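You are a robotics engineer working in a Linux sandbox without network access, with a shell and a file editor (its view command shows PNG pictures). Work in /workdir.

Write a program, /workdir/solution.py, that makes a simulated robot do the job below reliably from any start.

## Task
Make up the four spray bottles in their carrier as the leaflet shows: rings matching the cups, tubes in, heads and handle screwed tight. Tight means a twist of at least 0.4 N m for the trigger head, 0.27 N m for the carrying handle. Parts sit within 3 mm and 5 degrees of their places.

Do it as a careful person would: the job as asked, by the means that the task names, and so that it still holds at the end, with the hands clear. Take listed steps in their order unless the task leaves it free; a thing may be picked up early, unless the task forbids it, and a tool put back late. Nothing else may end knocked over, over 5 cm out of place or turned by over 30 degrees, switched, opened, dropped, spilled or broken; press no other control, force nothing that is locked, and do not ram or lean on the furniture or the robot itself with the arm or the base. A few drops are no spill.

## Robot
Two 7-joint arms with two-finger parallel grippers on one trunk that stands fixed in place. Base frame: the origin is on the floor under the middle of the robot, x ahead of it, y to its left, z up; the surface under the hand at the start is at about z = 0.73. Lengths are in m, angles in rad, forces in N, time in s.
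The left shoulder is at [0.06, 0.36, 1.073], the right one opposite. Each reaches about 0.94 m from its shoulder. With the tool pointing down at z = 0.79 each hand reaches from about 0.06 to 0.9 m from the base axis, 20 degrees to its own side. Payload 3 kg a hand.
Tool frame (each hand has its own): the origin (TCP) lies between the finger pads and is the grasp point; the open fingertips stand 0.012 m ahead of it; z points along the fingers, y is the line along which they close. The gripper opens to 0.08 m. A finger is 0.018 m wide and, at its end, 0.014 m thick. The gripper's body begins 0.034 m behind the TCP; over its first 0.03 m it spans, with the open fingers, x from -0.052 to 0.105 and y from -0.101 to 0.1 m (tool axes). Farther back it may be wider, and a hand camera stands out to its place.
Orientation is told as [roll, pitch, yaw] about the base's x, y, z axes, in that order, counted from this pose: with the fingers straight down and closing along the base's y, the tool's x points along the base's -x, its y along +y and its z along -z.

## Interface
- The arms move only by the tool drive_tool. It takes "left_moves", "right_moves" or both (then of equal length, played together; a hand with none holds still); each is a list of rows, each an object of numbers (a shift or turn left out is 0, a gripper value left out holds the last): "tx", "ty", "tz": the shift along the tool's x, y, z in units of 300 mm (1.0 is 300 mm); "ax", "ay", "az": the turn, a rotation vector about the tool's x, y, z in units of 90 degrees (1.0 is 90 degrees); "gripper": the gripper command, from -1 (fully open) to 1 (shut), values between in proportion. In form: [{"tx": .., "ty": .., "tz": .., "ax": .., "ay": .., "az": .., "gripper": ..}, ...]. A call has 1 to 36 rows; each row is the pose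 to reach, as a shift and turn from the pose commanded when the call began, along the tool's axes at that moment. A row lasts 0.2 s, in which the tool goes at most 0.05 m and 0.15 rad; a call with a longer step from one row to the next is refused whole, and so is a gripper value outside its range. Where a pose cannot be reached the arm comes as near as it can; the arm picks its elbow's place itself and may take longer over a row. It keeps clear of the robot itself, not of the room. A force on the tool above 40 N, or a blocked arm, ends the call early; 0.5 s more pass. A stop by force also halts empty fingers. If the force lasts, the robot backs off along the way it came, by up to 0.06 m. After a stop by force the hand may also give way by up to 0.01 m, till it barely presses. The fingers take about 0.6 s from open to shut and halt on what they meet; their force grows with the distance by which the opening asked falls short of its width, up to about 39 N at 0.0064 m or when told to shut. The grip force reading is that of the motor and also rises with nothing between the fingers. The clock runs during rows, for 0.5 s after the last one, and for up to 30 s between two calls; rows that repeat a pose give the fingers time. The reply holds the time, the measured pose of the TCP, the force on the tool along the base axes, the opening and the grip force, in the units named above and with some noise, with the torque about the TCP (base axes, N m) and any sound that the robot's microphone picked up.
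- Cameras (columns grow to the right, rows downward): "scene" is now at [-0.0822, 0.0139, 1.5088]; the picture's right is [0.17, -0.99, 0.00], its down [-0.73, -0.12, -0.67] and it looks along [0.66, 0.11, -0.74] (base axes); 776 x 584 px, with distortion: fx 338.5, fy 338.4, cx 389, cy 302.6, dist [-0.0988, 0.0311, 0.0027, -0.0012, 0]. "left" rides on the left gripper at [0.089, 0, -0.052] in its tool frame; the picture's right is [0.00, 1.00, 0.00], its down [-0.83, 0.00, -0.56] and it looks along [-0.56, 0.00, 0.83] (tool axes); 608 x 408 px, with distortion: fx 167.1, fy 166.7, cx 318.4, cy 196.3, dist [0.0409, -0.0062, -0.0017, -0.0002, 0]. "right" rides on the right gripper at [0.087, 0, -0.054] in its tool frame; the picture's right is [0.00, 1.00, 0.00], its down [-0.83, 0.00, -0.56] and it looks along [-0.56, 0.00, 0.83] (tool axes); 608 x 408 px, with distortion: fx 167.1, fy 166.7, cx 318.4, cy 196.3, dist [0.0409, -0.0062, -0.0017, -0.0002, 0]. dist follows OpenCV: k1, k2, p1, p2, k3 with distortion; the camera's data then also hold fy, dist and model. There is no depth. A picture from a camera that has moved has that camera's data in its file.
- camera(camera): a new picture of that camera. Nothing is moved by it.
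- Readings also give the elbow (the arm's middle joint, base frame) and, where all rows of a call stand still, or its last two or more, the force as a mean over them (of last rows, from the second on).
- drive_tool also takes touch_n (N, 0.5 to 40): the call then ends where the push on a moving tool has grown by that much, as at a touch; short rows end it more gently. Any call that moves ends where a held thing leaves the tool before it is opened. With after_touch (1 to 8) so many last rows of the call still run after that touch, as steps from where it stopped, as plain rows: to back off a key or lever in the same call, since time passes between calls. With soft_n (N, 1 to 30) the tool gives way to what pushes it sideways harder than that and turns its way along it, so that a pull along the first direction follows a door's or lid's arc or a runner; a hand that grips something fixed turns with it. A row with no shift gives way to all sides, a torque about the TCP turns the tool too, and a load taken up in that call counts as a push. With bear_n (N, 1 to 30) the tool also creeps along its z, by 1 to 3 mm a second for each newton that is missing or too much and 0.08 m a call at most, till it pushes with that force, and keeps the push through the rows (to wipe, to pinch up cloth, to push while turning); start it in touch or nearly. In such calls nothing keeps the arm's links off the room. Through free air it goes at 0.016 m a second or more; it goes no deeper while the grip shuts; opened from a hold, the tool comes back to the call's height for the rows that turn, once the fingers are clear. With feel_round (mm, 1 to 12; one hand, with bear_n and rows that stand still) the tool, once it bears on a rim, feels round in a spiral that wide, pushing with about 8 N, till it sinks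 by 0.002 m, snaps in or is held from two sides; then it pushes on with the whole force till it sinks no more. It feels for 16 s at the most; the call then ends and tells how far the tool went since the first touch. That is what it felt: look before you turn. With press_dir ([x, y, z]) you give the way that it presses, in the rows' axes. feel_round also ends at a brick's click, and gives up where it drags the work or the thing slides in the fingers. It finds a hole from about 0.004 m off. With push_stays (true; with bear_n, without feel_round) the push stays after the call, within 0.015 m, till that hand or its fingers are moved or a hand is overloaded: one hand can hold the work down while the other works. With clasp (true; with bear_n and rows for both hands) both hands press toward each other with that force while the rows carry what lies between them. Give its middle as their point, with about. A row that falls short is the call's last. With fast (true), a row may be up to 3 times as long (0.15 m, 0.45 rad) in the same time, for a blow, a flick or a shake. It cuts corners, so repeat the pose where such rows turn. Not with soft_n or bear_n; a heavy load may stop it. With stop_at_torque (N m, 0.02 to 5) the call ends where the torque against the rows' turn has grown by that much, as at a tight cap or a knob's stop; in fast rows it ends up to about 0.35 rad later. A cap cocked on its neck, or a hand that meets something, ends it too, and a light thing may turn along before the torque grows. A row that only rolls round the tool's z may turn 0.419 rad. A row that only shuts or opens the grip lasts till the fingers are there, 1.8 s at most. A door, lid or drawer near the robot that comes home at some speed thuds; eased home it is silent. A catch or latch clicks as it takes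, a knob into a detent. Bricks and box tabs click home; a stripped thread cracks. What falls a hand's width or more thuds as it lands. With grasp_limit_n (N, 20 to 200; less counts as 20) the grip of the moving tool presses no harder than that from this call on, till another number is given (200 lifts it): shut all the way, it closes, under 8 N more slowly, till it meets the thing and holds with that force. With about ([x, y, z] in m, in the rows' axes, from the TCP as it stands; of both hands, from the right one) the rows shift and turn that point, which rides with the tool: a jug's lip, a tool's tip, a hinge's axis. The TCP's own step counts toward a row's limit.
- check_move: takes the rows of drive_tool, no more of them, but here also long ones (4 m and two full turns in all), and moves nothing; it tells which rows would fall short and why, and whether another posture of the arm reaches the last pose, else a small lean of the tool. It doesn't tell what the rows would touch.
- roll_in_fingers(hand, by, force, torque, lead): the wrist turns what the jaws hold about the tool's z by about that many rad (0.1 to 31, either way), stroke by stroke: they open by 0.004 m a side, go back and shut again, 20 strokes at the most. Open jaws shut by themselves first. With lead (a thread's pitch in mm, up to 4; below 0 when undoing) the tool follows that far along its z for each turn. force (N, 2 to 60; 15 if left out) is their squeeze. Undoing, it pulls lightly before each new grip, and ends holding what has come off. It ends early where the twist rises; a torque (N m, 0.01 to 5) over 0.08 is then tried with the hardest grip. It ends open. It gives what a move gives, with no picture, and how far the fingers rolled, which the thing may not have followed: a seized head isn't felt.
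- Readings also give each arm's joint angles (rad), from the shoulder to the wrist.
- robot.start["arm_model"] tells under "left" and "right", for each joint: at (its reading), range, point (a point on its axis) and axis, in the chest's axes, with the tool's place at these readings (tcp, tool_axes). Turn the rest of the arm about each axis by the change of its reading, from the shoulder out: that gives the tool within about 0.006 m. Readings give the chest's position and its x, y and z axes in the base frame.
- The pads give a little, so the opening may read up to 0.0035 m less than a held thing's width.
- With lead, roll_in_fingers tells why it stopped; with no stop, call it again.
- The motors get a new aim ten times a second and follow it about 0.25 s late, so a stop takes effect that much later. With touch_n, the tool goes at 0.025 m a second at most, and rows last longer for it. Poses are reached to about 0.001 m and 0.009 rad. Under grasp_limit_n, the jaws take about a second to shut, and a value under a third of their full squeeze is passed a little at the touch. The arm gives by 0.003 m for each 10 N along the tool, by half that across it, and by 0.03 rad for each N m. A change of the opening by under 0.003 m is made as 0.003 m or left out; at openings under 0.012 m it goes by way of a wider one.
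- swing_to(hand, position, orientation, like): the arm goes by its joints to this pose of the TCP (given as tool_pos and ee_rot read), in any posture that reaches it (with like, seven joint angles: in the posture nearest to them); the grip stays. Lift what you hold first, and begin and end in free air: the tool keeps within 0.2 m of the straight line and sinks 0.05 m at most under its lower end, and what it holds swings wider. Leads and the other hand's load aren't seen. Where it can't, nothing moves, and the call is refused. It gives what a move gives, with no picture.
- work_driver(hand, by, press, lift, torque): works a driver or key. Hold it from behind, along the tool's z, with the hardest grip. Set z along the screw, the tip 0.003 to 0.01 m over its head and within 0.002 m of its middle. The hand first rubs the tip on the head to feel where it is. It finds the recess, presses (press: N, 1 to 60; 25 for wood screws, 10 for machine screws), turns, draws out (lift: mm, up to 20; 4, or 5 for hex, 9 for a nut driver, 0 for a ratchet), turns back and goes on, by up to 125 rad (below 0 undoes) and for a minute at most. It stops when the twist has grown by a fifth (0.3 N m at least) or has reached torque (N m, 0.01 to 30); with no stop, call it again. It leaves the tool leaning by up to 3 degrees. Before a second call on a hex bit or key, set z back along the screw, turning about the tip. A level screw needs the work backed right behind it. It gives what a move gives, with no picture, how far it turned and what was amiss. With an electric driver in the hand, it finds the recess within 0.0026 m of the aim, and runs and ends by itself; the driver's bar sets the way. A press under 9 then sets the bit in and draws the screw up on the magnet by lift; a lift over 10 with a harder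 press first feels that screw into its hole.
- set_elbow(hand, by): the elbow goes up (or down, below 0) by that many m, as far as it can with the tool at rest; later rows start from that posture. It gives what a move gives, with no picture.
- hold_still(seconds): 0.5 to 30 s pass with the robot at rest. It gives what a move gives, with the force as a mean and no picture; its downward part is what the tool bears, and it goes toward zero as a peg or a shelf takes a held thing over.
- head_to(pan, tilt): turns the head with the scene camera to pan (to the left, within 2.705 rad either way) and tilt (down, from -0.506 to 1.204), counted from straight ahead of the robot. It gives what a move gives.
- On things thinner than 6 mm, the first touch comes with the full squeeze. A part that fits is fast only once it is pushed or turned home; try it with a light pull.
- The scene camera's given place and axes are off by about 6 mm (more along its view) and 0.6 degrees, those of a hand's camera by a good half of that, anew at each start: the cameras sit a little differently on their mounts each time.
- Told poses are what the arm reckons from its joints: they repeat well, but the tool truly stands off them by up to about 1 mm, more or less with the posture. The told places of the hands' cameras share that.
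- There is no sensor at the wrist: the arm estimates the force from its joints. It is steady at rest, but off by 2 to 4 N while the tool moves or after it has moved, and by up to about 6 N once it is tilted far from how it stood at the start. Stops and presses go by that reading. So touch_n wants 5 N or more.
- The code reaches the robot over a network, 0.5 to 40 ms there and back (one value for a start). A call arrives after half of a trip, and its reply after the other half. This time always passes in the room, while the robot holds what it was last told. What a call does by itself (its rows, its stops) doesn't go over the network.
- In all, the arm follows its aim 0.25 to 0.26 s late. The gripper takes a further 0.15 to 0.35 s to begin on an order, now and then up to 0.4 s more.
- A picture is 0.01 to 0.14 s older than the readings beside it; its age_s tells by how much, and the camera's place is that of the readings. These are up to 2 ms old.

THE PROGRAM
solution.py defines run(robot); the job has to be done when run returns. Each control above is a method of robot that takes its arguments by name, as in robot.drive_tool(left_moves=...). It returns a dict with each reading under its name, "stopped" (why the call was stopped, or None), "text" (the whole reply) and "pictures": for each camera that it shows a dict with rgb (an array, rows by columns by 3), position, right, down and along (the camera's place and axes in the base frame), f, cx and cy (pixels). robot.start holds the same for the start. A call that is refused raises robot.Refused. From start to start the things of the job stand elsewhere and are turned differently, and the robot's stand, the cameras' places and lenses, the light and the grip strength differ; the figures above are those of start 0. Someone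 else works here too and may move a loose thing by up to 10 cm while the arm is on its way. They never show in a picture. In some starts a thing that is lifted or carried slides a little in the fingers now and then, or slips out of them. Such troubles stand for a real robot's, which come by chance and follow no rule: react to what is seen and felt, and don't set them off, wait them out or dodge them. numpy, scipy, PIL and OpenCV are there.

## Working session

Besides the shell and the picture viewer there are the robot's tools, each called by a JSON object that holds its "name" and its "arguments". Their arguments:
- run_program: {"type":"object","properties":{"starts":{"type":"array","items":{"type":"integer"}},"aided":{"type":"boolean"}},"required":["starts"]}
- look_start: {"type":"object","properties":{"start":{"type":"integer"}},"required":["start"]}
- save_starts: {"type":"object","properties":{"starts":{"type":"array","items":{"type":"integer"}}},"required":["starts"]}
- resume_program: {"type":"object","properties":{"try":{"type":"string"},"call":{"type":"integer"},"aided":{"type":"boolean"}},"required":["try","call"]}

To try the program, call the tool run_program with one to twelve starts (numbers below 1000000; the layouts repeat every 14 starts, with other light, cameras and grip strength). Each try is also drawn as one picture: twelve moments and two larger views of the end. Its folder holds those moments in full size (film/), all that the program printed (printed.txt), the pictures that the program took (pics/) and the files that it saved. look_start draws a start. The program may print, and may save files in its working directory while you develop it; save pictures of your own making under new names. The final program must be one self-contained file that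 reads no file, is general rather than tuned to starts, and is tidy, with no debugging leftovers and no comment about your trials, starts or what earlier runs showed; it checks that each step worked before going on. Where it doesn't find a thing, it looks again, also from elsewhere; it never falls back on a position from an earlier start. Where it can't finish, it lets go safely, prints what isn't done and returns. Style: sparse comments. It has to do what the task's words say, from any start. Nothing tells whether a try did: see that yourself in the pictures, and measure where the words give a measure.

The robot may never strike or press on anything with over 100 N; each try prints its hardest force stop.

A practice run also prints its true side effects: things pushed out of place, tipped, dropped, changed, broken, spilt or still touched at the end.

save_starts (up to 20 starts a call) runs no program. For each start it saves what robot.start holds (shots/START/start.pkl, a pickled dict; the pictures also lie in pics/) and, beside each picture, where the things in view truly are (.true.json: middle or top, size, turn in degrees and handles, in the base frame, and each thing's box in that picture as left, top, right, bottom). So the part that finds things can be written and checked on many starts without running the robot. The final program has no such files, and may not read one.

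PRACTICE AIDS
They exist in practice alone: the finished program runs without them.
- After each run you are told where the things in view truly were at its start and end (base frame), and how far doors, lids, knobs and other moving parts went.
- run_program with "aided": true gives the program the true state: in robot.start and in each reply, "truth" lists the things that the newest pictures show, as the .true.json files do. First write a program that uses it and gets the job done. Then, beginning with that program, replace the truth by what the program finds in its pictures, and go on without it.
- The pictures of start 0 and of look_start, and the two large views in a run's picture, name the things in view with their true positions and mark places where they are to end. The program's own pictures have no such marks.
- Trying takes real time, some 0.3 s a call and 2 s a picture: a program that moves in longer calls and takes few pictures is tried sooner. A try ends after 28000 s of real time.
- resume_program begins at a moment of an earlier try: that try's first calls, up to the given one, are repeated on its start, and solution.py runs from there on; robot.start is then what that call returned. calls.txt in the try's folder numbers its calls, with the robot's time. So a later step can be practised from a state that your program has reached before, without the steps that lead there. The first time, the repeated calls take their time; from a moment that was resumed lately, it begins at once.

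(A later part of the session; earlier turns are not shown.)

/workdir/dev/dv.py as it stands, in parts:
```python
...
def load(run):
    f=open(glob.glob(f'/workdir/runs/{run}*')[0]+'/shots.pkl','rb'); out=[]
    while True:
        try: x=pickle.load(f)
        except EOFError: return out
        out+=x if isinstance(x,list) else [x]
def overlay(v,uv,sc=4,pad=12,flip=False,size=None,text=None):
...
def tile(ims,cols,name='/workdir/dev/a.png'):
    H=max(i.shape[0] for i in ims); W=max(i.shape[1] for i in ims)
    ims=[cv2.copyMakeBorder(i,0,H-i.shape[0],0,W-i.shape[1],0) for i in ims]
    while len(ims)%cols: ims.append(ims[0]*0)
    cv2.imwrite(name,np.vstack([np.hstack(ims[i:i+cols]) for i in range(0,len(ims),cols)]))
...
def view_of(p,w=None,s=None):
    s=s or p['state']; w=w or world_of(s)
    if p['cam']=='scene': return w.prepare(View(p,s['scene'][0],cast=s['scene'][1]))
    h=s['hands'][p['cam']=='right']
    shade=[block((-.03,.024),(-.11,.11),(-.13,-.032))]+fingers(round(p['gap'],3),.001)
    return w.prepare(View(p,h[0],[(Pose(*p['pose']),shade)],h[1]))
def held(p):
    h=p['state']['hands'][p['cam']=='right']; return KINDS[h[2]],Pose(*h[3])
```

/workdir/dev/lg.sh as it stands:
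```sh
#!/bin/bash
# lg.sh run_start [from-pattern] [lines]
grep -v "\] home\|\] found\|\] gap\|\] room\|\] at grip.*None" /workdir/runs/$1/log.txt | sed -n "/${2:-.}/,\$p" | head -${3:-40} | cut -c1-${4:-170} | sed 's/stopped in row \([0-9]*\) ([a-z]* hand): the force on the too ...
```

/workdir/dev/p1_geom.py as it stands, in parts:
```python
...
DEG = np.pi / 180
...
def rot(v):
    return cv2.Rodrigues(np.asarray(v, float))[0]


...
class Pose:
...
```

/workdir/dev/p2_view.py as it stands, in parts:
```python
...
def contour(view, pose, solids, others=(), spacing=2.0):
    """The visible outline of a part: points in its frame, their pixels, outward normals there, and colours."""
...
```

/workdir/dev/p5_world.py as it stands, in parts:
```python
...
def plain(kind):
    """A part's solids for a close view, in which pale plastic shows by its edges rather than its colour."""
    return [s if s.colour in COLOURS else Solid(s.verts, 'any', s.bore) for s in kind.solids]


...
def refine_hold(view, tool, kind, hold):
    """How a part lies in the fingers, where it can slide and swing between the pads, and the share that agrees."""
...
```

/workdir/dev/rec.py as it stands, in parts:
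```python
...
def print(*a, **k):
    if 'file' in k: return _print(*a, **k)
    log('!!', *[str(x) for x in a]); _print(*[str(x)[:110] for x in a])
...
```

```bash
cd /workdir/dev; cat p8_job.py; cat dv.py; cat lg.sh; cat things.txt
```

```text
HEAD_PITCH, HANDLE_PITCH = .003, .00125
HEAD_TWIST, HANDLE_TWIST = .75, .5


class Job(Rig):
    """The leaflet's steps."""

    def __init__(self, robot):
        super().__init__(robot)
        self.stacks, self.barred, self.failures = [{} for _ in CUP_PLACES], set(), {}

    def steps(self):
        """Each step as its name, its method and that method's arguments."""
        names = [f'{colour} cup' for colour in self.world.colours]
        steps = [(f'bottle in the {names[i]}', self.fit_bottle, i) for i in (1, 0, 3, 2)]
        steps += [(f'ring at the {names[i]}', self.fit_ring, i) for i in range(4)]
        steps += [(f'tube at the {names[i]}', self.fit_tube, i) for i in range(4)]
        for i in range(4):
            steps += [(f'head at the {names[i]}', self.fit_head, i), (f'head screwed down at the {names[i]}', self.run_down, i),
                      (f'head tight at the {names[i]}', self.tighten, i), (f'nozzle outward at the {names[i]}', self.aim_nozzle, i)]
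        return steps + [('handle on, and tight', self.fit_handle)]

    def persist(self, step, *arguments):
        """Tries a step several times, looking over the desk anew after each trouble."""
        for attempt in range(6):
            try:
                if attempt:
                    self.clear_hands()
                    self.survey()
                return step(*arguments)
            except (Trouble, self.link.robot.Refused) as trouble:
                print('trying again:', trouble)
        raise Trouble('it failed time and again')

    def bring(self, kind, pose, entry, marks):
        """Takes a part of that kind to its place; gives it and the hand, which still holds it."""
        world = self.world
        seat = Seat(pose, entry, world.under(Part(kind, pose)), marks=marks)
        parts = [part for part in world.parts if part.kind is kind and part.state != 'fitted']
        if not parts:
            raise Trouble(f'no {kind.name} is to be seen')
        pick = plan_transfer(world, self.hands, parts, seat, self.barred)
        if not pick:
            shift = next(filter(None, (plan_shift(world, self.hands, part, seat, self.barred) for part in parts)), None)
            if shift:
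                log('shift', kind.name, shift[1].pose.p)
                self.pick_up(shift[0])
                self.lay_down(shift[0].hand, shift[1])
                pick = plan_transfer(world, self.hands, parts, seat, self.barred)
        if not pick:
            raise Trouble(f'no hand can take the {kind.name}')
        log('pick', kind.name, pick.hand.side, pick.part.middle, pick.grip.lean, pick.grip.width, pick.cost)
        self.pick_up(pick)
        return self.put(pick.hand, seat), pick.hand

    def fit(self, i, kind, pose, entry, marks):
        part, hand = self.bring(kind, pose, entry, marks)
        PRESS(self, hand, part)
        self.release(hand)
        self.stacks[i][kind] = part
        return part, hand

    def neck(self, i, height):
        return Pose(self.stacks[i][BOTTLE].pose.p + Z * height, self.world.station.R)

    def fit_bottle(self, i):
        cups = self.world.cups()
        self.fit(i, BOTTLE, cups[i][0], CUP_HEIGHT, cups)

    def fit_ring(self, i):
        self.fit(i, RINGS[self.world.colours[i]], self.neck(i, .1205), .031, [(self.stacks[i][BOTTLE].pose, plain(BOTTLE)[1:])])

    def fit_tube(self, i):
        self.fit(i, TUBE, self.neck(i, .012), .139, [self.stacks[i][RINGS[self.world.colours[i]]].thing])

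    def fit_head(self, i):
        head, hand = self.fit(i, HEAD, self.neck(i, .144), .023, [(self.stacks[i][TUBE].pose, TUBE.solids[2:])])
        self.confirm(hand, head)

    def grip_to_turn(self, part, grips, worth):
        """Grips a standing part in the way whose sweep is worth most; gives the hand and its least and greatest turn."""
        part.pose = Pose(part.pose.p, align(part.pose.z, Z) @ part.pose.R)
        options = [(pick, min(steps) * SWEEP, max(steps) * SWEEP) for hand in self.hands
                   for pick, steps in plan_turns(self.world, hand, part, grips, self.barred)]
        if not options:
            raise Trouble(f'no hand can turn the {part.kind.name}')
        pick, low, high = max(options, key=lambda o: worth(o[1], o[2]) - .5 * o[0].cost)
        log('turn grip', pick.hand.side, pick.grip.lean, low / DEG, high / DEG)
        self.close_on(pick)
        return pick.hand, low, high

    def follow(self, hand, part):
        """Notes where the hand has turned a part to."""
        pose = hand.pose * hand.taken.grip.pose.inv()
        part.pose = Pose(level(part.pose.p, pose.p[2]), align(pose.z, Z) @ pose.R)

    def run_down(self, i):
        """Screws a head down: pressed, the bottle stands still; eased, it turns back with the head."""
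        head = self.stacks[i][HEAD]
        hand, low, high = self.grip_to_turn(head, FLATS, lambda low, high: min(high - low, 4))
        start, axis, at, turned, sunk = hand.pose, head.pose.p, 0, 0, 0
        while turned < 830 * DEG or (sunk < .005 and turned < 1700 * DEG):
            eased_, pressed = start.shifted(Z * (.001 - sunk)), start.shifted(-Z * (.005 + sunk))
            rows = arc(eased_, axis, at, at) * 2 + arc(eased_, axis, at, high) + arc(eased_, axis, high, high)
            rows += arc(pressed, axis, high, high) * 2 + arc(pressed, axis, high, low, pitch=HEAD_PITCH)
            self.check(hand, hand.drive(rows, loaded=True), 'screwing the head on')
            at, turned, sunk = low, turned + high - low, start.p[2] - hand.pose.p[2]
            log('stroke', turned / DEG, sunk, hand.read('ft_force'), hand.read('torque'), hand.gap)
        hand.drive([start.turned(Z * at, axis).shifted(-Z * sunk)] * 2, loaded=True)
        self.follow(hand, head)
        head.pose.p[2] = self.neck(i, .138).p[2]
        self.release(hand)
        if sunk < .004:
            raise Trouble('the head does not screw down')

    def turn_head(self, head, yaw):
        """Turns a head to that bearing; its bottle goes along."""
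        for _ in range(4):
            turn = wrap(yaw - bearing(head.pose.R[:, 0]))
            if abs(turn) < 3 * DEG:
                return
            ways = lambda low, high: [(abs(way - np.clip(way, low, high)), np.clip(way, low, high)) for way in (turn, turn - np.sign(turn) * 2 * np.pi)]
            hand, low, high = self.grip_to_turn(head, FLATS, lambda low, high: -4 * min(ways(low, high))[0])
            turn = wrap(yaw - bearing(head.pose.R[:, 0]))
            rows = arc(hand.pose.shifted(Z * .001), head.pose.p, 0, min(ways(low, high))[1])
            self.check(hand, hand.drive(rows[:1] + rows + [rows[-1]] + [rows[-1].shifted(-Z * .001)]), 'turning the head')
            self.follow(hand, head)
            self.release(hand)
        raise Trouble('the head can not be turned that far')

    def tighten(self, i):
        """One hand holds the bottle while the other twists the head."""
        head = self.stacks[i][HEAD]
        holder, twister = next(plan_tightening(self.world, self.hands, self.stacks[i][BOTTLE], head), (None, None))
        if not holder:
            raise Trouble('the hands can not both get at the bottle')
        log('tighten', holder.hand.side, holder.grip.lean, bearing(-holder.tool.z) / DEG, bearing(twister.part.pose.R[:, 0]) / DEG, twister.grip.lean)
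        self.turn_head(head, bearing(twister.part.pose.R[:, 0]))
        twister.part, hand = head, twister.hand
        self.close_on(holder, look=False)
        self.close_on(twister, alone=False)
        start = hand.pose
        for _ in range(8):
            zero, at = self.link.twists(), 0
            while at > -TWIST + DEG:
                if at == 0:
                    hand.drive(arc(start, head.pose.p, 0, -TWIST, 2 * DEG), loaded=True, stop_at_torque=.6)
                    at = min(rotvec(hand.aim.R @ start.R.T)[2], -DEG)
                else:
                    hand.drive(arc(start, head.pose.p, at, max(at - 4 * DEG, -TWIST), 2 * DEG), loaded=True)
                    at -= 4 * DEG
                now = self.link.twists()
                twist = (now[hand.side] - zero[hand.side] - now[holder.hand.side] + zero[holder.hand.side]) / 2
                log('twist', at / DEG, twist, now, zero)
                if twist > HEAD_TWIST:
                    self.follow(hand, head)
                    self.release(hand)
                    self.park(hand)
                    return self.release(holder.hand)
            holder.hand.grip(holder.grip.opening)
            hand.drive(eased([hand.aim, start], .5), loaded=True)
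            holder.hand.grip(0)
        raise Trouble('the head does not come tight')

    def aim_nozzle(self, i):
        try:
            self.turn_head(self.stacks[i][HEAD], bearing(self.world.station.R[:, 1] * CUP_PLACES[i][1]))
        except Trouble as trouble:
            print('the nozzle stays as it is:', trouble)
            self.clear_hands()

    def fit_handle(self):
        world = self.world
        handle = next((part for part in world.parts if part.kind is HANDLE and part.state == 'fitted'), None)
        if handle:
            hand, low, high = self.grip_to_turn(handle, BAR_GRIPS, lambda low, high: -low)
        else:
            handle, hand = self.bring(HANDLE, world.station * Pose(Z * .035), .012, world.cups())
            steps = sweep(hand, Room(world, world.under(handle), [handle]), hand.pose, hand.joints, pieces(hand.gap, HANDLE, hand.hold), handle.pose.p)
            self.check(hand, hand.drive(arc(hand.pose, handle.pose.p, 0, max(steps) * SWEEP)), 'turning the handle back')
            low = (min(steps) - max(steps)) * SWEEP
        turned = 0
        while turned < 6 * 2 * np.pi:
            start, zero = hand.pose, self.link.twists()[hand.side]
            pressed = start.shifted(-Z * .003)
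            stopped = hand.drive([pressed] * 2 + arc(pressed, handle.pose.p, 0, low, .06, HANDLE_PITCH), stop_at_torque=.45)
            twist = self.link.twists()[hand.side] - zero
            turned -= low
            log('handle', turned / DEG, hand.pose.p, rotvec(hand.pose.R @ start.R.T) / DEG, hand.read('ft_force'), twist, stopped)
            self.follow(hand, handle)
            self.release(hand, .035)
            if twist > .38:
                return
            hand, low, high = self.grip_to_turn(handle, BAR_GRIPS, lambda low, high: -low)
        raise Trouble('the handle does not come tight')


def run(robot):
    job, left = Job(robot), ['everything']
    try:
        job.find_bearings()
        job.survey()
        steps = job.steps()
        left = [step[0] for step in steps]
        for step in steps:
            job.persist(*step[1:])
            left.pop(0)
    except (Trouble, robot.Refused) as trouble:
        print('stopping:', trouble)
    try:
        job.clear_hands()
        for hand in job.hands:
            job.park(hand)
    except (Trouble, robot.Refused) as trouble:
        print('the hands are not clear:', trouble)
    print('not done: ' + '; '.join(left) if left else 'done')
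import os
os.environ['OMP_NUM_THREADS']='1'; os.environ['OPENBLAS_NUM_THREADS']='1'
import glob,pickle,json,time,sys
for f in sorted(glob.glob('/workdir/dev/p[0-9]*_*.py')): exec(compile(open(f).read(),f,'exec'))
np.set_printoptions(precision=4,suppress=True,linewidth=200)
CAR={0:(.65,.05),1:(.65,.05),2:(.6,.05),6:(.6,.05),3:(.75,-.05),4:(.65,0),5:(.7,0),7:(.55,.05),8:(.5,0),9:(.6,-.1),12:(.6,-.1),10:(.65,-.05),11:(.65,-.05),13:(.75,0)}
def load(run):
    f=open(glob.glob(f'/workdir/runs/{run}*')[0]+'/shots.pkl','rb'); out=[]
    while True:
        try: x=pickle.load(f)
        except EOFError: return out
        out+=x if isinstance(x,list) else [x]
def overlay(v,uv,sc=4,pad=12,flip=False,size=None,text=None):
    if not isinstance(uv,list): uv=[uv]
    a=np.vstack(uv)
    b=[max(0,int(a[:,0].min())-pad),max(0,int(a[:,1].min())-pad),min(int(v.size[0]),int(a[:,0].max())+pad),min(int(v.size[1]),int(a[:,1].max())+pad)] if len(a) else [0,0,608,408]
    if b[2]-b[0]<5 or b[3]-b[1]<5: b=[0,0,608,408]
    if size: sc=size/max(b[2]-b[0],b[3]-b[1])
    im=cv2.resize(np.clip(v.rgb[b[1]:b[3],b[0]:b[2],::-1]*1.25,0,255).astype(np.uint8),None,fx=sc,fy=sc,interpolation=cv2.INTER_CUBIC)
    cols=[(0,255,255),(255,0,255),(255,255,0),(0,0,255)]
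    for i,u in enumerate(uv):
        for q in np.clip((u-b[:2]+0.5)*sc-0.5,-999,9999): cv2.circle(im,(int(round(q[0]*16)),int(round(q[1]*16))),14,cols[i%4],-1,cv2.LINE_AA,4)
    im=im[::-1,::-1].copy() if flip else im
    if text: cv2.putText(im,text,(3,14),0,0.45,(0,255,255),1,cv2.LINE_AA)
    return im
def tile(ims,cols,name='/workdir/dev/a.png'):
    H=max(i.shape[0] for i in ims); W=max(i.shape[1] for i in ims)
    ims=[cv2.copyMakeBorder(i,0,H-i.shape[0],0,W-i.shape[1],0) for i in ims]
    while len(ims)%cols: ims.append(ims[0]*0)
    cv2.imwrite(name,np.vstack([np.hstack(ims[i:i+cols]) for i in range(0,len(ims),cols)]))
def fit_shape(x,sigma,sights,reaches,verbose=True):
    """like fit, but solids may depend on x: residual by nearest outline point"""
    x=np.array(x,float); sigma=np.array(sigma,float); mean=x.copy()
    for reach in reaches:
        marks=[]
        for view,pose,solids,others in sights(x):
            P,uv,n,col=contour(view,pose,solids,others); off,ok=find_edges(view,uv,n,col,reach)
            P=P[ok]
            # bind each point to the closest hull edge of its solid, or to a bore circle
            binds=[]
            best=np.full(len(P),1e9); B=np.zeros((len(P),4))
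            for k,s in enumerate(solids):
                a=s.verts[s.edges[:,2]]; d=s.verts[s.edges[:,3]]-a
                t=np.clip(np.einsum('pej,ej->pe',P[:,None]-a,d)/np.sum(d*d,1),0,1); dist=np.linalg.norm(a+t[...,None]*d-P[:,None],axis=2); j=dist.argmin(1) if len(P) else np.zeros(0,int); r=np.arange(len(P)); m=dist[r,j]<best
                best[m]=dist[r,j][m]; B[m]=np.c_[np.full(len(P),k),s.edges[j,2],s.edges[j,3],t[r,j]][m]
                if s.bore:
                    for w in (1,2):
                        dd=np.hypot(np.hypot(P[:,0],P[:,1])-s.bore[0],P[:,2]-s.bore[w]); m=dd<best; best[m]=dd[m]; B[m]=np.c_[np.full(len(P),k),np.full(len(P),-w),np.zeros(len(P)),np.arctan2(P[:,1],P[:,0])][m]
            marks.append((B,n[ok],(uv+off[:,None]*n)[ok]))
        def misses(y,split=False):
            out=[]
            for (view,pose,solids,_),(B,n,e) in zip(sights(y),marks):
                P=np.zeros((len(B),3))
                for k,s in enumerate(solids):
                    m=(B[:,0]==k)&(B[:,1]>=0); b=B[m]; P[m]=s.verts[b[:,1].astype(int)]*(1-b[:,3:])+s.verts[b[:,2].astype(int)]*b[:,3:]
                    for w in (1,2):
                        m=(B[:,0]==k)&(B[:,1]==-w)
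                        if m.any(): P[m]=np.c_[s.bore[0]*np.cos(B[m,3]),s.bore[0]*np.sin(B[m,3]),np.full(m.sum(),s.bore[w])]
                out.append(np.sum((view.project(pose(P))-e)*n,1))
            return out if split else np.concatenate(out)
        r=misses(x); J=np.stack([(misses(x+1e-3*sigma*e)-r)/1e-3 for e in np.eye(len(x))],1); step=np.zeros(len(x))
< truncated lines 280-383 >
...0.747] [0.042, 0.042, 0.013] -177.0 0 {}
   trigger head [0.423, -0.092, 0.752] [0.079, 0.032, 0.06] -61.0 108 {}
   trigger head [0.499, -0.306, 0.754] [0.079, 0.032, 0.06] -47.0 99 {}
   trigger head [0.602, -0.163, 0.754] [0.079, 0.032, 0.06] -62.0 99 {}
   trigger head [0.644, -0.429, 0.75] [0.079, 0.032, 0.06] 95.0 90 {}
   yellow neck ring [0.495, 0.424, 0.747] [0.042, 0.042, 0.013] -54.0 0 {}
--- 5
   blue neck ring [0.651, 0.175, 0.747] [0.042, 0.042, 0.013] 77.0 0 {}
   clear bottle [0.537, 0.378, 0.816] [0.054, 0.054, 0.15] 75.0 0 {}
   clear bottle [0.67, 0.259, 0.816] [0.054, 0.054, 0.15] 94.0 0 {}
   clear bottle [0.73, 0.174, 0.816] [0.054, 0.054, 0.15] -82.0 0 {}
   clear bottle [0.843, 0.303, 0.805] [0.054, 0.054, 0.15] 120.0 0 {}
   dip tube [0.78, -0.358, 0.818] [0.023, 0.023, 0.154] -90.0 0 {}
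   dip tube [0.78, -0.302, 0.818] [0.023, 0.023, 0.154] -90.0 0 {}
   dip tube [0.78, -0.247, 0.818] [0.023, 0.023, 0.154] -90.0 0 {}
   dip tube [0.781, -0.193, 0.818] [0.023, 0.023, 0.154] -90.0 1 {}
   green neck ring [0.531, 0.188, 0.747] [0.042, 0.042, 0.013] -176.0 0 {}
   red neck ring [0.638, 0.396, 0.747] [0.042, 0.042, 0.013] -21.0 0 {}
   trigger head [0.464, -0.266, 0.749] [0.079, 0.032, 0.06] 123.0 84 {}
   trigger head [0.529, -0.015, 0.754] [0.079, 0.032, 0.06] -87.0 99 {}
   trigger head [0.603, -0.283, 0.754] [0.079, 0.032, 0.06] 31.0 99 {}
   trigger head [0.634, -0.383, 0.754] [0.079, 0.032, 0.06] -79.0 99 {}
   yellow neck ring [0.532, 0.464, 0.736] [0.042, 0.042, 0.013] 97.0 0 {}
--- 6
   blue neck ring [0.465, 0.394, 0.747] [0.042, 0.042, 0.013] -40.0 0 {}
   clear bottle [0.521, 0.597, 0.757] [0.054, 0.054, 0.15] 177.0 90 {}
   clear bottle [0.55, 0.383, 0.816] [0.054, 0.054, 0.15] -74.0 0 {}
   clear bottle [0.663, 0.216, 0.816] [0.054, 0.054, 0.15] 136.0 0 {}
   clear bottle [0.675, 0.376, 0.816] [0.054, 0.054, 0.15] -104.0 0 {}
   dip tube [0.68, -0.307, 0.818] [0.023, 0.023, 0.154] -90.0 0 {}
   dip tube [0.68, -0.252, 0.818] [0.023, 0.023, 0.154] -90.0 0 {}
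   dip tube [0.68, -0.197, 0.818] [0.023, 0.023, 0.154] -90.0 0 {}
   dip tube [0.681, -0.143, 0.818] [0.023, 0.023, 0.154] -90.0 1 {}
   green neck ring [0.435, 0.048, 0.747] [0.042, 0.042, 0.013] 93.0 0 {}
   red neck ring [0.38, 0.413, 0.747] [0.042, 0.042, 0.013] -47.0 0 {}
   trigger head [0.408, -0.207, 0.754] [0.079, 0.032, 0.06] 97.0 99 {}
   trigger head [0.512, -0.344, 0.754] [0.079, 0.032, 0.06] 96.0 99 {}
   trigger head [0.599, -0.288, 0.755] [0.079, 0.032, 0.06] 57.0 99 {}
   trigger head [0.615, -0.395, 0.75] [0.079, 0.032, 0.06] 48.0 107 {}
   yellow neck ring [0.425, 0.124, 0.747] [0.042, 0.042, 0.013] -163.0 0 {}
--- 7
   blue neck ring [0.484, 0.421, 0.747] [0.042, 0.042, 0.013] -44.0 0 {}
   clear bottle [0.364, 0.361, 0.816] [0.054, 0.054, 0.15] 170.0 0 {}
   clear bottle [0.489, 0.23, 0.816] [0.054, 0.054, 0.15] -41.0 0 {}
   clear bottle [0.61, 0.24, 0.816] [0.054, 0.054, 0.15] -90.0 0 {}
   clear bottle [0.774, 0.374, 0.757] [0.054, 0.054, 0.15] 87.0 90 {}
   dip tube [0.63, -0.307, 0.818] [0.023, 0.023, 0.154] -90.0 0 {}
   dip tube [0.631, -0.253, 0.818] [0.023, 0.023, 0.154] -90.0 0 {}
   dip tube [0.631, -0.197, 0.818] [0.023, 0.023, 0.154] -90.0 0 {}
   dip tube [0.631, -0.143, 0.818] [0.023, 0.023, 0.154] -90.0 1 {}
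   green neck ring [0.406, 0.075, 0.747] [0.042, 0.042, 0.013] -91.0 0 {}
   red neck ring [0.33, 0.17, 0.747] [0.042, 0.042, 0.013] 108.0 0 {}
   trigger head [0.333, -0.002, 0.753] [0.079, 0.032, 0.06] -83.0 102 {}
   trigger head [0.348, -0.111, 0.754] [0.079, 0.032, 0.06] 49.0 99 {}
   trigger head [0.479, -0.142, 0.754] [0.079, 0.032, 0.06] -20.0 99 {}
   trigger head [0.501, -0.4, 0.748] [0.079, 0.032, 0.06] -176.0 86 {}
   yellow neck ring [0.414, 0.5, 0.743] [0.042, 0.042, 0.013] -97.0 18 {}
--- 8
   blue neck ring [0.412, 0.237, 0.747] [0.042, 0.042, 0.013] 160.0 0 {}
   clear bottle [0.274, 0.249, 0.816] [0.054, 0.054, 0.15] 17.0 0 {}
   clear bottle [0.44, 0.152, 0.816] [0.054, 0.054, 0.15] 85.0 0 {}
   clear bottle [0.56, 0.19, 0.816] [0.054, 0.054, 0.15] -90.0 0 {}
   clear bottle [0.709, 0.496, 0.757] [0.054, 0.054, 0.15] -80.0 90 {}
   dip tube [0.58, -0.357, 0.818] [0.023, 0.023, 0.154] -90.0 0 {}
   dip tube [0.58, -0.302, 0.818] [0.023, 0.023, 0.154] -90.0 0 {}
   dip tube [0.58, -0.247, 0.818] [0.023, 0.023, 0.154] -90.0 0 {}
   dip tube [0.581, -0.193, 0.818] [0.023, 0.023, 0.154] -90.0 1 {}
   green neck ring [0.326, 0.018, 0.747] [0.042, 0.042, 0.013] 100.0 0 {}
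   red neck ring [0.45, 0.358, 0.747] [0.042, 0.042, 0.013] 167.0 0 {}
   trigger head [0.308, -0.356, 0.754] [0.079, 0.032, 0.06] -76.0 99 {}
   trigger head [0.435, -0.268, 0.754] [0.079, 0.032, 0.06] -1.0 99 {}
   trigger head [0.442, -0.184, 0.754] [0.079, 0.032, 0.06] -70.0 99 {}
   trigger head [0.476, -0.45, 0.744] [0.079, 0.032, 0.06] -54.0 99 {}
   yellow neck ring [0.303, 0.463, 0.736] [0.042, 0.042, 0.013] 104.0 0 {}
--- 9
   blue neck ring [0.431, -0.01, 0.747] [0.042, 0.042, 0.013] -112.0 0 {}
   clear bottle [0.413, 0.136, 0.816] [0.054, 0.054, 0.15] 113.0 0 {}
   clear bottle [0.539, 0.312, 0.816] [0.054, 0.054, 0.15] -77.0 0 {}
   clear bottle [0.681, 0.364, 0.805] [0.054, 0.054, 0.15] -116.0 0 {}
   clear bottle [0.684, 0.198, 0.816] [0.054, 0.054, 0.15] 134.0 0 {}
   dip tube [0.679, -0.401, 0.818] [0.023, 0.023, 0.154] -90.0 1 {}
   dip tube [0.68, -0.347, 0.818] [0.023, 0.023, 0.154] -90.0 0 {}
   dip tube [0.681, -0.458, 0.818] [0.023, 0.023, 0.154] -90.0 0 {}
   dip tube [0.681, -0.293, 0.818] [0.023, 0.023, 0.154] -90.0 1 {}
   green neck ring [0.392, -0.087, 0.747] [0.042, 0.042, 0.013] -21.0 0 {}
   red neck ring [0.552, 0.053, 0.747] [0.042, 0.042, 0.013] 102.0 0 {}
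   trigger head [0.406, -0.495, 0.754] [0.079, 0.032, 0.06] 116.0 99 {}
   trigger head [0.435, -0.299, 0.757] [0.079, 0.032, 0.06] 127.0 97 {}
   trigger head [0.551, -0.345, 0.757] [0.079, 0.032, 0.06] -167.0 97 {}
   trigger head [0.581, -0.248, 0.754] [0.079, 0.032, 0.06] 11.0 99 {}
   yellow neck ring [0.361, 0.295, 0.744] [0.042, 0.042, 0.013] 25.0 23 {}
--- 10
   blue neck ring [0.589, 0.183, 0.747] [0.042, 0.042, 0.013] -141.0 0 {}
   clear bottle [0.43, 0.299, 0.816] [0.054, 0.054, 0.15] -152.0 0 {}
   clear bottle [0.6, 0.497, 0.757] [0.054, 0.054, 0.15] 0.0 90 {}
   clear bottle [0.675, 0.16, 0.816] [0.054, 0.054, 0.15] -90.0 0 {}
   clear bottle [0.788, 0.336, 0.805] [0.054, 0.054, 0.15] -89.0 0 {}
   dip tube [0.729, -0.351, 0.818] [0.023, 0.023, 0.154] -90.0 1 {}
   dip tube [0.73, -0.408, 0.818] [0.023, 0.023, 0.154] -90.0 0 {}
   dip tube [0.73, -0.297, 0.818] [0.023, 0.023, 0.154] -90.0 0 {}
   dip tube [0.731, -0.243, 0.818] [0.023, 0.023, 0.154] -90.0 1 {}
   green neck ring [0.471, -0.028, 0.747] [0.042, 0.042, 0.013] -103.0 0 {}
   red neck ring [0.612, 0.308, 0.747] [0.042, 0.042, 0.013] 178.0 0 {}
   trigger head [0.431, -0.1, 0.754] [0.079, 0.032, 0.06] -163.0 99 {}
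   trigger head [0.48, -0.187, 0.754] [0.079, 0.032, 0.06] 67.0 99 {}
   trigger head [0.548, -0.348, 0.754] [0.079, 0.032, 0.06] -132.0 99 {}
   trigger head [0.584, -0.499, 0.749] [0.079, 0.032, 0.06] -124.0 91 {}
   yellow neck ring [0.505, 0.398, 0.743] [0.042, 0.042, 0.013] 114.0 20 {}
--- 11
   blue neck ring [0.429, -0.134, 0.747] [0.042, 0.042, 0.013] 104.0 0 {}
   clear bottle [0.506, 0.49, 0.757] [0.054, 0.054, 0.15] -176.0 90 {}
   clear bottle [0.508, 0.155, 0.816] [0.054, 0.054, 0.15] -76.0 0 {}
   clear bottle [0.686, 0.137, 0.816] [0.054, 0.054, 0.15] 57.0 0 {}
   clear bottle [0.71, 0.245, 0.816] [0.054, 0.054, 0.15] -90.0 0 {}
   dip tube [0.729, -0.351, 0.818] [0.023, 0.023, 0.154] -90.0 1 {}
   dip tube [0.73, -0.408, 0.818] [0.023, 0.023, 0.154] -90.0 0 {}
   dip tube [0.73, -0.297, 0.818] [0.023, 0.023, 0.154] -90.0 0 {}
   dip tube [0.731, -0.243, 0.818] [0.023, 0.023, 0.154] -90.0 1 {}
   green neck ring [0.415, 0.214, 0.745] [0.042, 0.042, 0.013] 87.0 28 {}
   red neck ring [0.637, 0.255, 0.747] [0.042, 0.042, 0.013] -110.0 0 {}
   trigger head [0.457, -0.252, 0.754] [0.079, 0.032, 0.06] -21.0 99 {}
   trigger head [0.464, -0.375, 0.754] [0.079, 0.032, 0.06] 35.0 99 {}
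   trigger head [0.626, -0.42, 0.756] [0.079, 0.032, 0.06] -88.0 99 {}
   trigger head [0.664, -0.237, 0.754] [0.079, 0.032, 0.06] 101.0 99 {}
   yellow neck ring [0.494, 0.239, 0.747] [0.042, 0.042, 0.013] 92.0 0 {}
--- 12
   blue neck ring [0.366, -0.029, 0.746] [0.042, 0.042, 0.013] 76.0 33 {}
   clear bottle [0.373, 0.426, 0.757] [0.054, 0.054, 0.15] 1.0 90 {}
   clear bottle [0.547, 0.271, 0.816] [0.054, 0.054, 0.15] 140.0 0 {}
   clear bottle [0.66, 0.09, 0.816] [0.054, 0.054, 0.15] -90.0 0 {}
   clear bottle [0.804, 0.174, 0.757] [0.054, 0.054, 0.15] -95.0 90 {}
   dip tube [0.68, -0.458, 0.818] [0.023, 0.023, 0.154] -90.0 0 {}
   dip tube [0.68, -0.402, 0.818] [0.023, 0.023, 0.154] -90.0 0 {}
   dip tube [0.68, -0.347, 0.818] [0.023, 0.023, 0.154] -90.0 0 {}
   dip tube [0.681, -0.293, 0.818] [0.023, 0.023, 0.154] -90.0 1 {}
   green neck ring [0.439, -0.001, 0.747] [0.042, 0.042, 0.013] 138.0 0 {}
   red neck ring [0.421, 0.252, 0.747] [0.042, 0.042, 0.013] -170.0 0 {}
   trigger head [0.396, -0.299, 0.754] [0.079, 0.032, 0.06] -9.0 99 {}
   trigger head [0.399, -0.166, 0.754] [0.079, 0.032, 0.06] 135.0 99 {}
   trigger head [0.552, -0.489, 0.754] [0.079, 0.032, 0.06] -44.0 99 {}
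   trigger head [0.573, -0.284, 0.755] [0.079, 0.032, 0.06] 112.0 99 {}
   yellow neck ring [0.359, 0.175, 0.744] [0.042, 0.042, 0.013] 30.0 21 {}
--- 13
   blue neck ring [0.51, -0.138, 0.744] [0.042, 0.042, 0.013] -17.0 23 {}
   clear bottle [0.623, 0.544, 0.757] [0.054, 0.054, 0.15] -5.0 90 {}
   clear bottle [0.696, 0.383, 0.816] [0.054, 0.054, 0.15] -65.0 0 {}
   clear bottle [0.822, 0.166, 0.816] [0.054, 0.054, 0.15] 78.0 0 {}
   clear bottle [0.834, 0.33, 0.816] [0.054, 0.054, 0.15] 108.0 0 {}
   dip tube [0.829, -0.301, 0.818] [0.023, 0.023, 0.154] -90.0 1 {}
   dip tube [0.83, -0.357, 0.818] [0.023, 0.023, 0.154] -90.0 0 {}
   dip tube [0.83, -0.247, 0.818] [0.023, 0.023, 0.154] -90.0 0 {}
   dip tube [0.831, -0.193, 0.818] [0.023, 0.023, 0.154] -90.0 1 {}
   green neck ring [0.557, -0.04, 0.747] [0.042, 0.042, 0.013] 53.0 0 {}
   red neck ring [0.544, 0.294, 0.747] [0.042, 0.042, 0.013] -36.0 0 {}
   trigger head [0.527, -0.279, 0.758] [0.079, 0.032, 0.06] -126.0 116 {}
   trigger head [0.536, -0.375, 0.754] [0.079, 0.032, 0.06] -150.0 99 {}
   trigger head [0.539, 0.028, 0.754] [0.079, 0.032, 0.06] 15.0 99 {}
   trigger head [0.71, -0.14, 0.754] [0.079, 0.032, 0.06] 77.0 99 {}
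   yellow neck ring [0.706, 0.154, 0.747] [0.042, 0.042, 0.013] -67.0 0 {}
```

```bash
cd /workdir/dev; tail -n +48 dv.py | cut -c1-260; echo ----; cat y7.py; echo ----; cat y2.py; echo ---; cat y5.py; cat lg.sh; ls ../runs
```

```text
                        dd=np.hypot(np.hypot(P[:,0],P[:,1])-s.bore[0],P[:,2]-s.bore[w]); m=dd<best; best[m]=dd[m]; B[m]=np.c_[np.full(len(P),k),np.full(len(P),-w),np.zeros(len(P)),np.arctan2(P[:,1],P[:,0])][m]
            marks.append((B,n[ok],(uv+off[:,None]*n)[ok]))
        def misses(y,split=False):
            out=[]
            for (view,pose,solids,_),(B,n,e) in zip(sights(y),marks):
                P=np.zeros((len(B),3))
                for k,s in enumerate(solids):
                    m=(B[:,0]==k)&(B[:,1]>=0); b=B[m]; P[m]=s.verts[b[:,1].astype(int)]*(1-b[:,3:])+s.verts[b[:,2].astype(int)]*b[:,3:]
                    for w in (1,2):
                        m=(B[:,0]==k)&(B[:,1]==-w)
                        if m.any(): P[m]=np.c_[s.bore[0]*np.cos(B[m,3]),s.bore[0]*np.sin(B[m,3]),np.full(m.sum(),s.bore[w])]
                out.append(np.sum((view.project(pose(P))-e)*n,1))
            return out if split else np.concatenate(out)
        r=misses(x); J=np.stack([(misses(x+1e-3*sigma*e)-r)/1e-3 for e in np.eye(len(x))],1); step=np.zeros(len(x))
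        for scale in np.geomspace(reach,max(.4,reach/4),5):
            w=1/(1+((r+J@step)/scale)**2)/(4*max(.4,reach/4)**2); H=J.T@(J*w[:,None])+np.eye(len(x)); step=-np.linalg.solve(H,J.T@(w*r)+(x-mean)/sigma)
        x=x+step*sigma; r=misses(x)
        if verbose: print(reach,len(r),'med',round(np.median(abs(r)),3),'in',round(np.mean(abs(r)<.8),2))
    sights(x)
    return x,sigma*np.sqrt(np.diag(np.linalg.inv(H))),misses(x,True),marks
def log(*a): pass
KINDS={k.name:k for k,_ in SET}
def world_of(s):
    w=World(Pose(*s['station']),s['colours'])
    w.leaflet=[(Pose(*p),m) for p,m in zip(s['leaflet'],(LEAFLET,LEAFLET_FOOT))]
    w.parts=[Part(KINDS[k],Pose(*p),st) for k,p,st in s['parts']]
    return w
def view_of(p,w=None,s=None):
    s=s or p['state']; w=w or world_of(s)
    if p['cam']=='scene': return w.prepare(View(p,s['scene'][0],cast=s['scene'][1]))
    h=s['hands'][p['cam']=='right']
    shade=[block((-.03,.024),(-.11,.11),(-.13,-.032))]+fingers(round(p['gap'],3),.001)
    return w.prepare(View(p,h[0],[(Pose(*p['pose']),shade)],h[1]))
def held(p):
    h=p['state']['hands'][p['cam']=='right']; return KINDS[h[2]],Pose(*h[3])
----
from dv import *
rng=np.random.default_rng(0)
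for (run,i,p) in pickle.load(open('holds.pkl','rb')):
    v=view_of(p); k,hold=held(p); T=Pose(*p['pose']); out=[]
    c=(T*hold)(k.middle); t=[x for x in p['truth'] if k.name.split()[-1] in x['name']]; x=min(t,key=lambda x:norm(x['centre']-c))
    h0,a=refine_hold(v,T,k,hold)
    sw=lambda h:rotvec(h.R@hold.R.T)[1]/DEG
    for _ in range(3):
        h,a2=refine_hold(v,T,k,Pose(rng.uniform(-.005,.005,3)*[1,0,1],rot(Y*rng.uniform(-8,8)*DEG))*hold); out.append(f'{norm(h.p-h0.p)*1000:.1f}/{sw(h)-sw(h0):.0f}')
    print(run[9:],i,k.name[-6:],np.round(T.R.T@(x['centre']-(T*h0)(k.middle))*1000,1),'foot',np.round((h0.p-hold.p)*1000,1),'sw %.1f a %.2f'%(sw(h0),a),*out)
----
from dv import *
import glob
for d in sorted(glob.glob('/workdir/runs/021*')):
    run=d.split('/')[-1]; sh=load(run); last=None
    for i,p in enumerate(sh):
        s=p['state']
        if p['cam']=='scene' or not s or not s['hands'][p['cam']=='right'][2]: last=None; continue
        k,hold=held(p); T=Pose(*p['pose'])
        if last: continue
        last=1
        c=(T*hold)(k.middle); t=[x for x in p['truth'] if k.name.split()[-1] in x['name']]
        if not t: print(run,i,k.name,'no truth'); continue
        x=min(t,key=lambda x:norm(x['centre']-c)); print(run[4:],i,k.name,np.round(T.R.T@(x['centre']-c)*1000,1),'tilt',x['tilt'])
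---
from dv import *
import glob
cases=[]
for d in sorted(glob.glob('/workdir/runs/021*')):
    run=d.split('/')[-1]; sh=load(run); last=None
    for i,p in enumerate(sh):
        s=p['state']
        if p['cam']=='scene' or not s or not s['hands'][p['cam']=='right'][2]: last=None; continue
        if last: continue
        last=1; cases.append((run,i,p))
pickle.dump(cases,open('holds.pkl','wb'))
#!/bin/bash
# lg.sh run_start [from-pattern] [lines]
grep -v "\] home\|\] found\|\] gap\|\] room\|\] at grip.*None" /workdir/runs/$1/log.txt | sed -n "/${2:-.}/,\$p" | head -${3:-40} | cut -c1-${4:-170} | sed 's/stopped in row \([0-9]*\) ([a-z]* hand): the force on the tool changed.*/touch \1/; s/  */ /g'
002_start1
003_start1
004_start1
005_start1
006_start1
007_start1
008_start1
009_start1
010_start1
011_start1
012_start1
013_start1
014_start1
015_start1
016_start1
017_start1
018_start0
018_start2
018_start3
019_start19
019_start20
019_start22
019_start24
019_start26
019_start27
020_start1
021_start10
021_start11
021_start4
021_start7
021_start8
021_start9
```

```bash
cd /workdir/dev; python y7.py 2>&1 | grep -v "ring\| head" | cut -c1-130
```

```text
10 15 bottle [-1.9 -0.5  1.9] foot [ 0.  -0.  -0.3] sw -0.4 a 0.86 0.4/-0 0.2/-0 10.5/-5
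10 17 bottle [-1.8 -0.1  1.3] foot [ 0.5  0.5 -0.5] sw 0.1 a 0.88 0.3/0 0.3/-0 0.5/0
10 27 bottle [-2.2 -0.7  1.7] foot [-0.5 -0.3  1.4] sw -0.3 a 0.83 0.2/0 0.2/-0 0.3/0
10 29 bottle [0.5 0.  8.9] foot [-0.1  0.4 -9.5] sw -3.1 a 0.83 3.6/-0 1.4/-1 8.4/3
10 41 p tube [ 0.6 -0.1  3.7] foot [ 0.4  1.5 -3.5] sw 0.3 a 0.81 4.9/1 4.8/1 0.5/0
10 47 p tube [ 1.6 -1.2 -1.6] foot [-0.5  0.4  1.7] sw 0.6 a 0.75 4.7/1 0.5/-0 1.2/-3
10 49 p tube [ 1.2  0.3 -0.4] foot [-0.6 -2.4  1. ] sw 0.2 a 0.93 0.8/1 1.6/0 0.7/0
10 56 p tube [ 2.7 -0.5 -1.7] foot [-2.6 -2.1  2.6] sw -0.0 a 0.83 1.2/-0 2.4/-2 0.6/-0
11 15 bottle [-0.  -0.9  1.2] foot [-1.2  0.4 -1.2] sw -1.0 a 0.95 4.3/-1 4.2/0 11.5/-5
11 17 bottle [-0.6 -0.5  0.8] foot [-0.5  0.2  0.6] sw -0.4 a 0.84 10.9/-5 3.6/0 3.2/0
11 19 bottle [-0.3  0.   1.3] foot [-0.8 -0.4 -0.9] sw -0.1 a 0.84 10.5/-5 10.5/-6 10.4/-6
11 21 bottle [0.5 0.2 2.3] foot [ 0.9  0.3 -2.6] sw -0.5 a 0.97 2.4/-1 1.9/1 24.3/9
11 31 p tube [ 0.2 -0.1  2.1] foot [ 0.2 -0.5 -0.7] sw 0.3 a 0.75 1.1/0 2.0/0 5.7/2
11 34 p tube [ 2.2 -0.2 -0.5] foot [-1.  -0.7  0.7] sw 0.7 a 0.86 1.8/-1 1.1/-0 5.1/-1
11 45 p tube [ 1.6 -0.3 -0.8] foot [-0.3 -1.8  1.3] sw 0.5 a 0.87 1.3/-1 1.5/-1 1.0/-0
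11 48 p tube [ 0.5 -0.1 -0.3] foot [ 0.5 -1.7 -0.1] sw 0.5 a 0.97 1.4/-0 1.6/0 0.7/-0
11 60 p tube [ 0.3  0.  -0.7] foot [ 0.4 -2.5 -0.2] sw 0.5 a 0.94 0.8/-0 2.0/1 0.5/-0
4 15 bottle [-0.7 -1.2  0.6] foot [-1.3  0.2 -0.1] sw -0.5 a 0.84 10.7/-5 0.1/-0 0.2/-0
4 17 bottle [-0.2 -0.6  0.2] foot [-0.7 -0.8  0.2] sw -0.7 a 0.88 0.3/-0 11.2/-4 0.6/-1
4 19 bottle [-0.2 -1.1  0.2] foot [ 1.  -0.9 -0.8] sw 0.1 a 0.84 0.2/0 11.0/-5 11.2/-5
4 21 bottle [-0.8  0.1  1.4] foot [0.1 0.6 0.9] sw -0.1 a 0.80 0.2/-0 1.0/0 1.0/0
4 31 p tube [ 1.2  0.2 -1.1] foot [0.  1.9 1.8] sw 0.5 a 0.94 0.4/0 1.6/1 0.2/-0
4 39 p tube [ 2.  -0.2 -1.6] foot [-0.2 -0.4  2.3] sw 0.7 a 0.71 2.0/-0 1.2/-0 2.2/-1
4 41 p tube [ 0.7 -0.1 -1.1] foot [-0.3 -1.9  2. ] sw 0.4 a 0.97 4.4/1 5.9/1 5.4/-1
4 53 p tube [ 1.9 -0.1 -0.7] foot [-0.  -1.1  0.4] sw 0.5 a 0.97 0.5/0 0.2/-0 0.6/0
8 15 bottle [ 0.7 -0.1  0.3] foot [-1.1  0.1  1. ] sw 0.3 a 0.70 0.0/-0 0.8/-1 10.7/-6
8 17 bottle [-0.4  0.3  1. ] foot [ 0.5  0.6 -0. ] sw -0.2 a 0.89 0.2/0 0.2/-0 0.4/-0
9 23 bottle [0.  0.2 0.9] foot [ 0.9  0.6 -1.8] sw -0.3 a 0.82 11.5/-5 0.1/-0 0.5/1
9 25 bottle [-0.2 -1.   0.3] foot [0.6 2.4 0.5] sw 0.3 a 0.79 14.8/7 1.1/-1 2.0/1
9 27 bottle [ 0.9 -0.9 -1.6] foot [0.4 1.3 0.6] sw 1.0 a 0.77 0.6/-1 1.6/-2 0.4/-0
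9 29 bottle [-0.7 -1.   0.6] foot [-0.4  1.3 -0.5] sw -0.8 a 0.82 11.2/-5 0.2/-0 0.3/-0
9 48 p tube [ 2.   0.5 -1.4] foot [ 0.2 -0.6  1.1] sw 0.7 a 0.58 1.5/0 1.6/-0 0.8/-0
9 65 p tube [ 1.4  0.3 -1.5] foot [ 0.8 -0.3  3.2] sw 1.1 a 0.67 0.4/-0 5.2/-1 4.3/1
9 71 p tube [ 1.8 -0.7 -0.6] foot [0.1 0.1 1.1] sw 0.8 a 0.68 0.7/0 1.0/0 2.1/-4
9 75 p tube [ 0.9  0.4 -0.8] foot [-0.4 -2.5  0.2] sw 0.2 a 0.95 0.7/0 2.2/-1 3.6/1
```

```bash
cd /workdir/dev; cat > y8.py <<'E'
from dv import *
C={(r[9:],i):p for r,i,p in pickle.load(open('holds.pkl','rb'))}
ims=[]
for key in [('10',29),('11',19),('9',25)]:
    p=C[key]; v=view_of(p); k,hold=held(p); T=Pose(*p['pose'])
    h0,a=refine_hold(v,T,k,hold); h1,a1=refine_hold(v,T,k,Pose(R=rot(Y*-6*DEG))*hold)
    print(key,hold.p,hold.z,a,a1,h1.p-h0.p)
    uv=[contour(v,T*h,plain(k))[1] for h in (hold,h1)]
    ims.append(overlay(v,uv,size=520,pad=25))
tile(ims,3)
E
python y8.py
```

```text
('10', 29) [-0.139  0.     0.   ] [ 1.  0. -0.] 0.8333333333333334 0.8780487804878049 [ 0.0005 -0.     -0.0083]
('11', 19) [0.    0.    0.139] [ 0.  0. -1.] 0.8427672955974843 0.7218543046357616 [-0.0101 -0.0011 -0.0016]
('9', 25) [0.    0.    0.139] [ 0.  0. -1.] 0.79375 0.6493506493506493 [-0.0108 -0.0009 -0.0013]
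```

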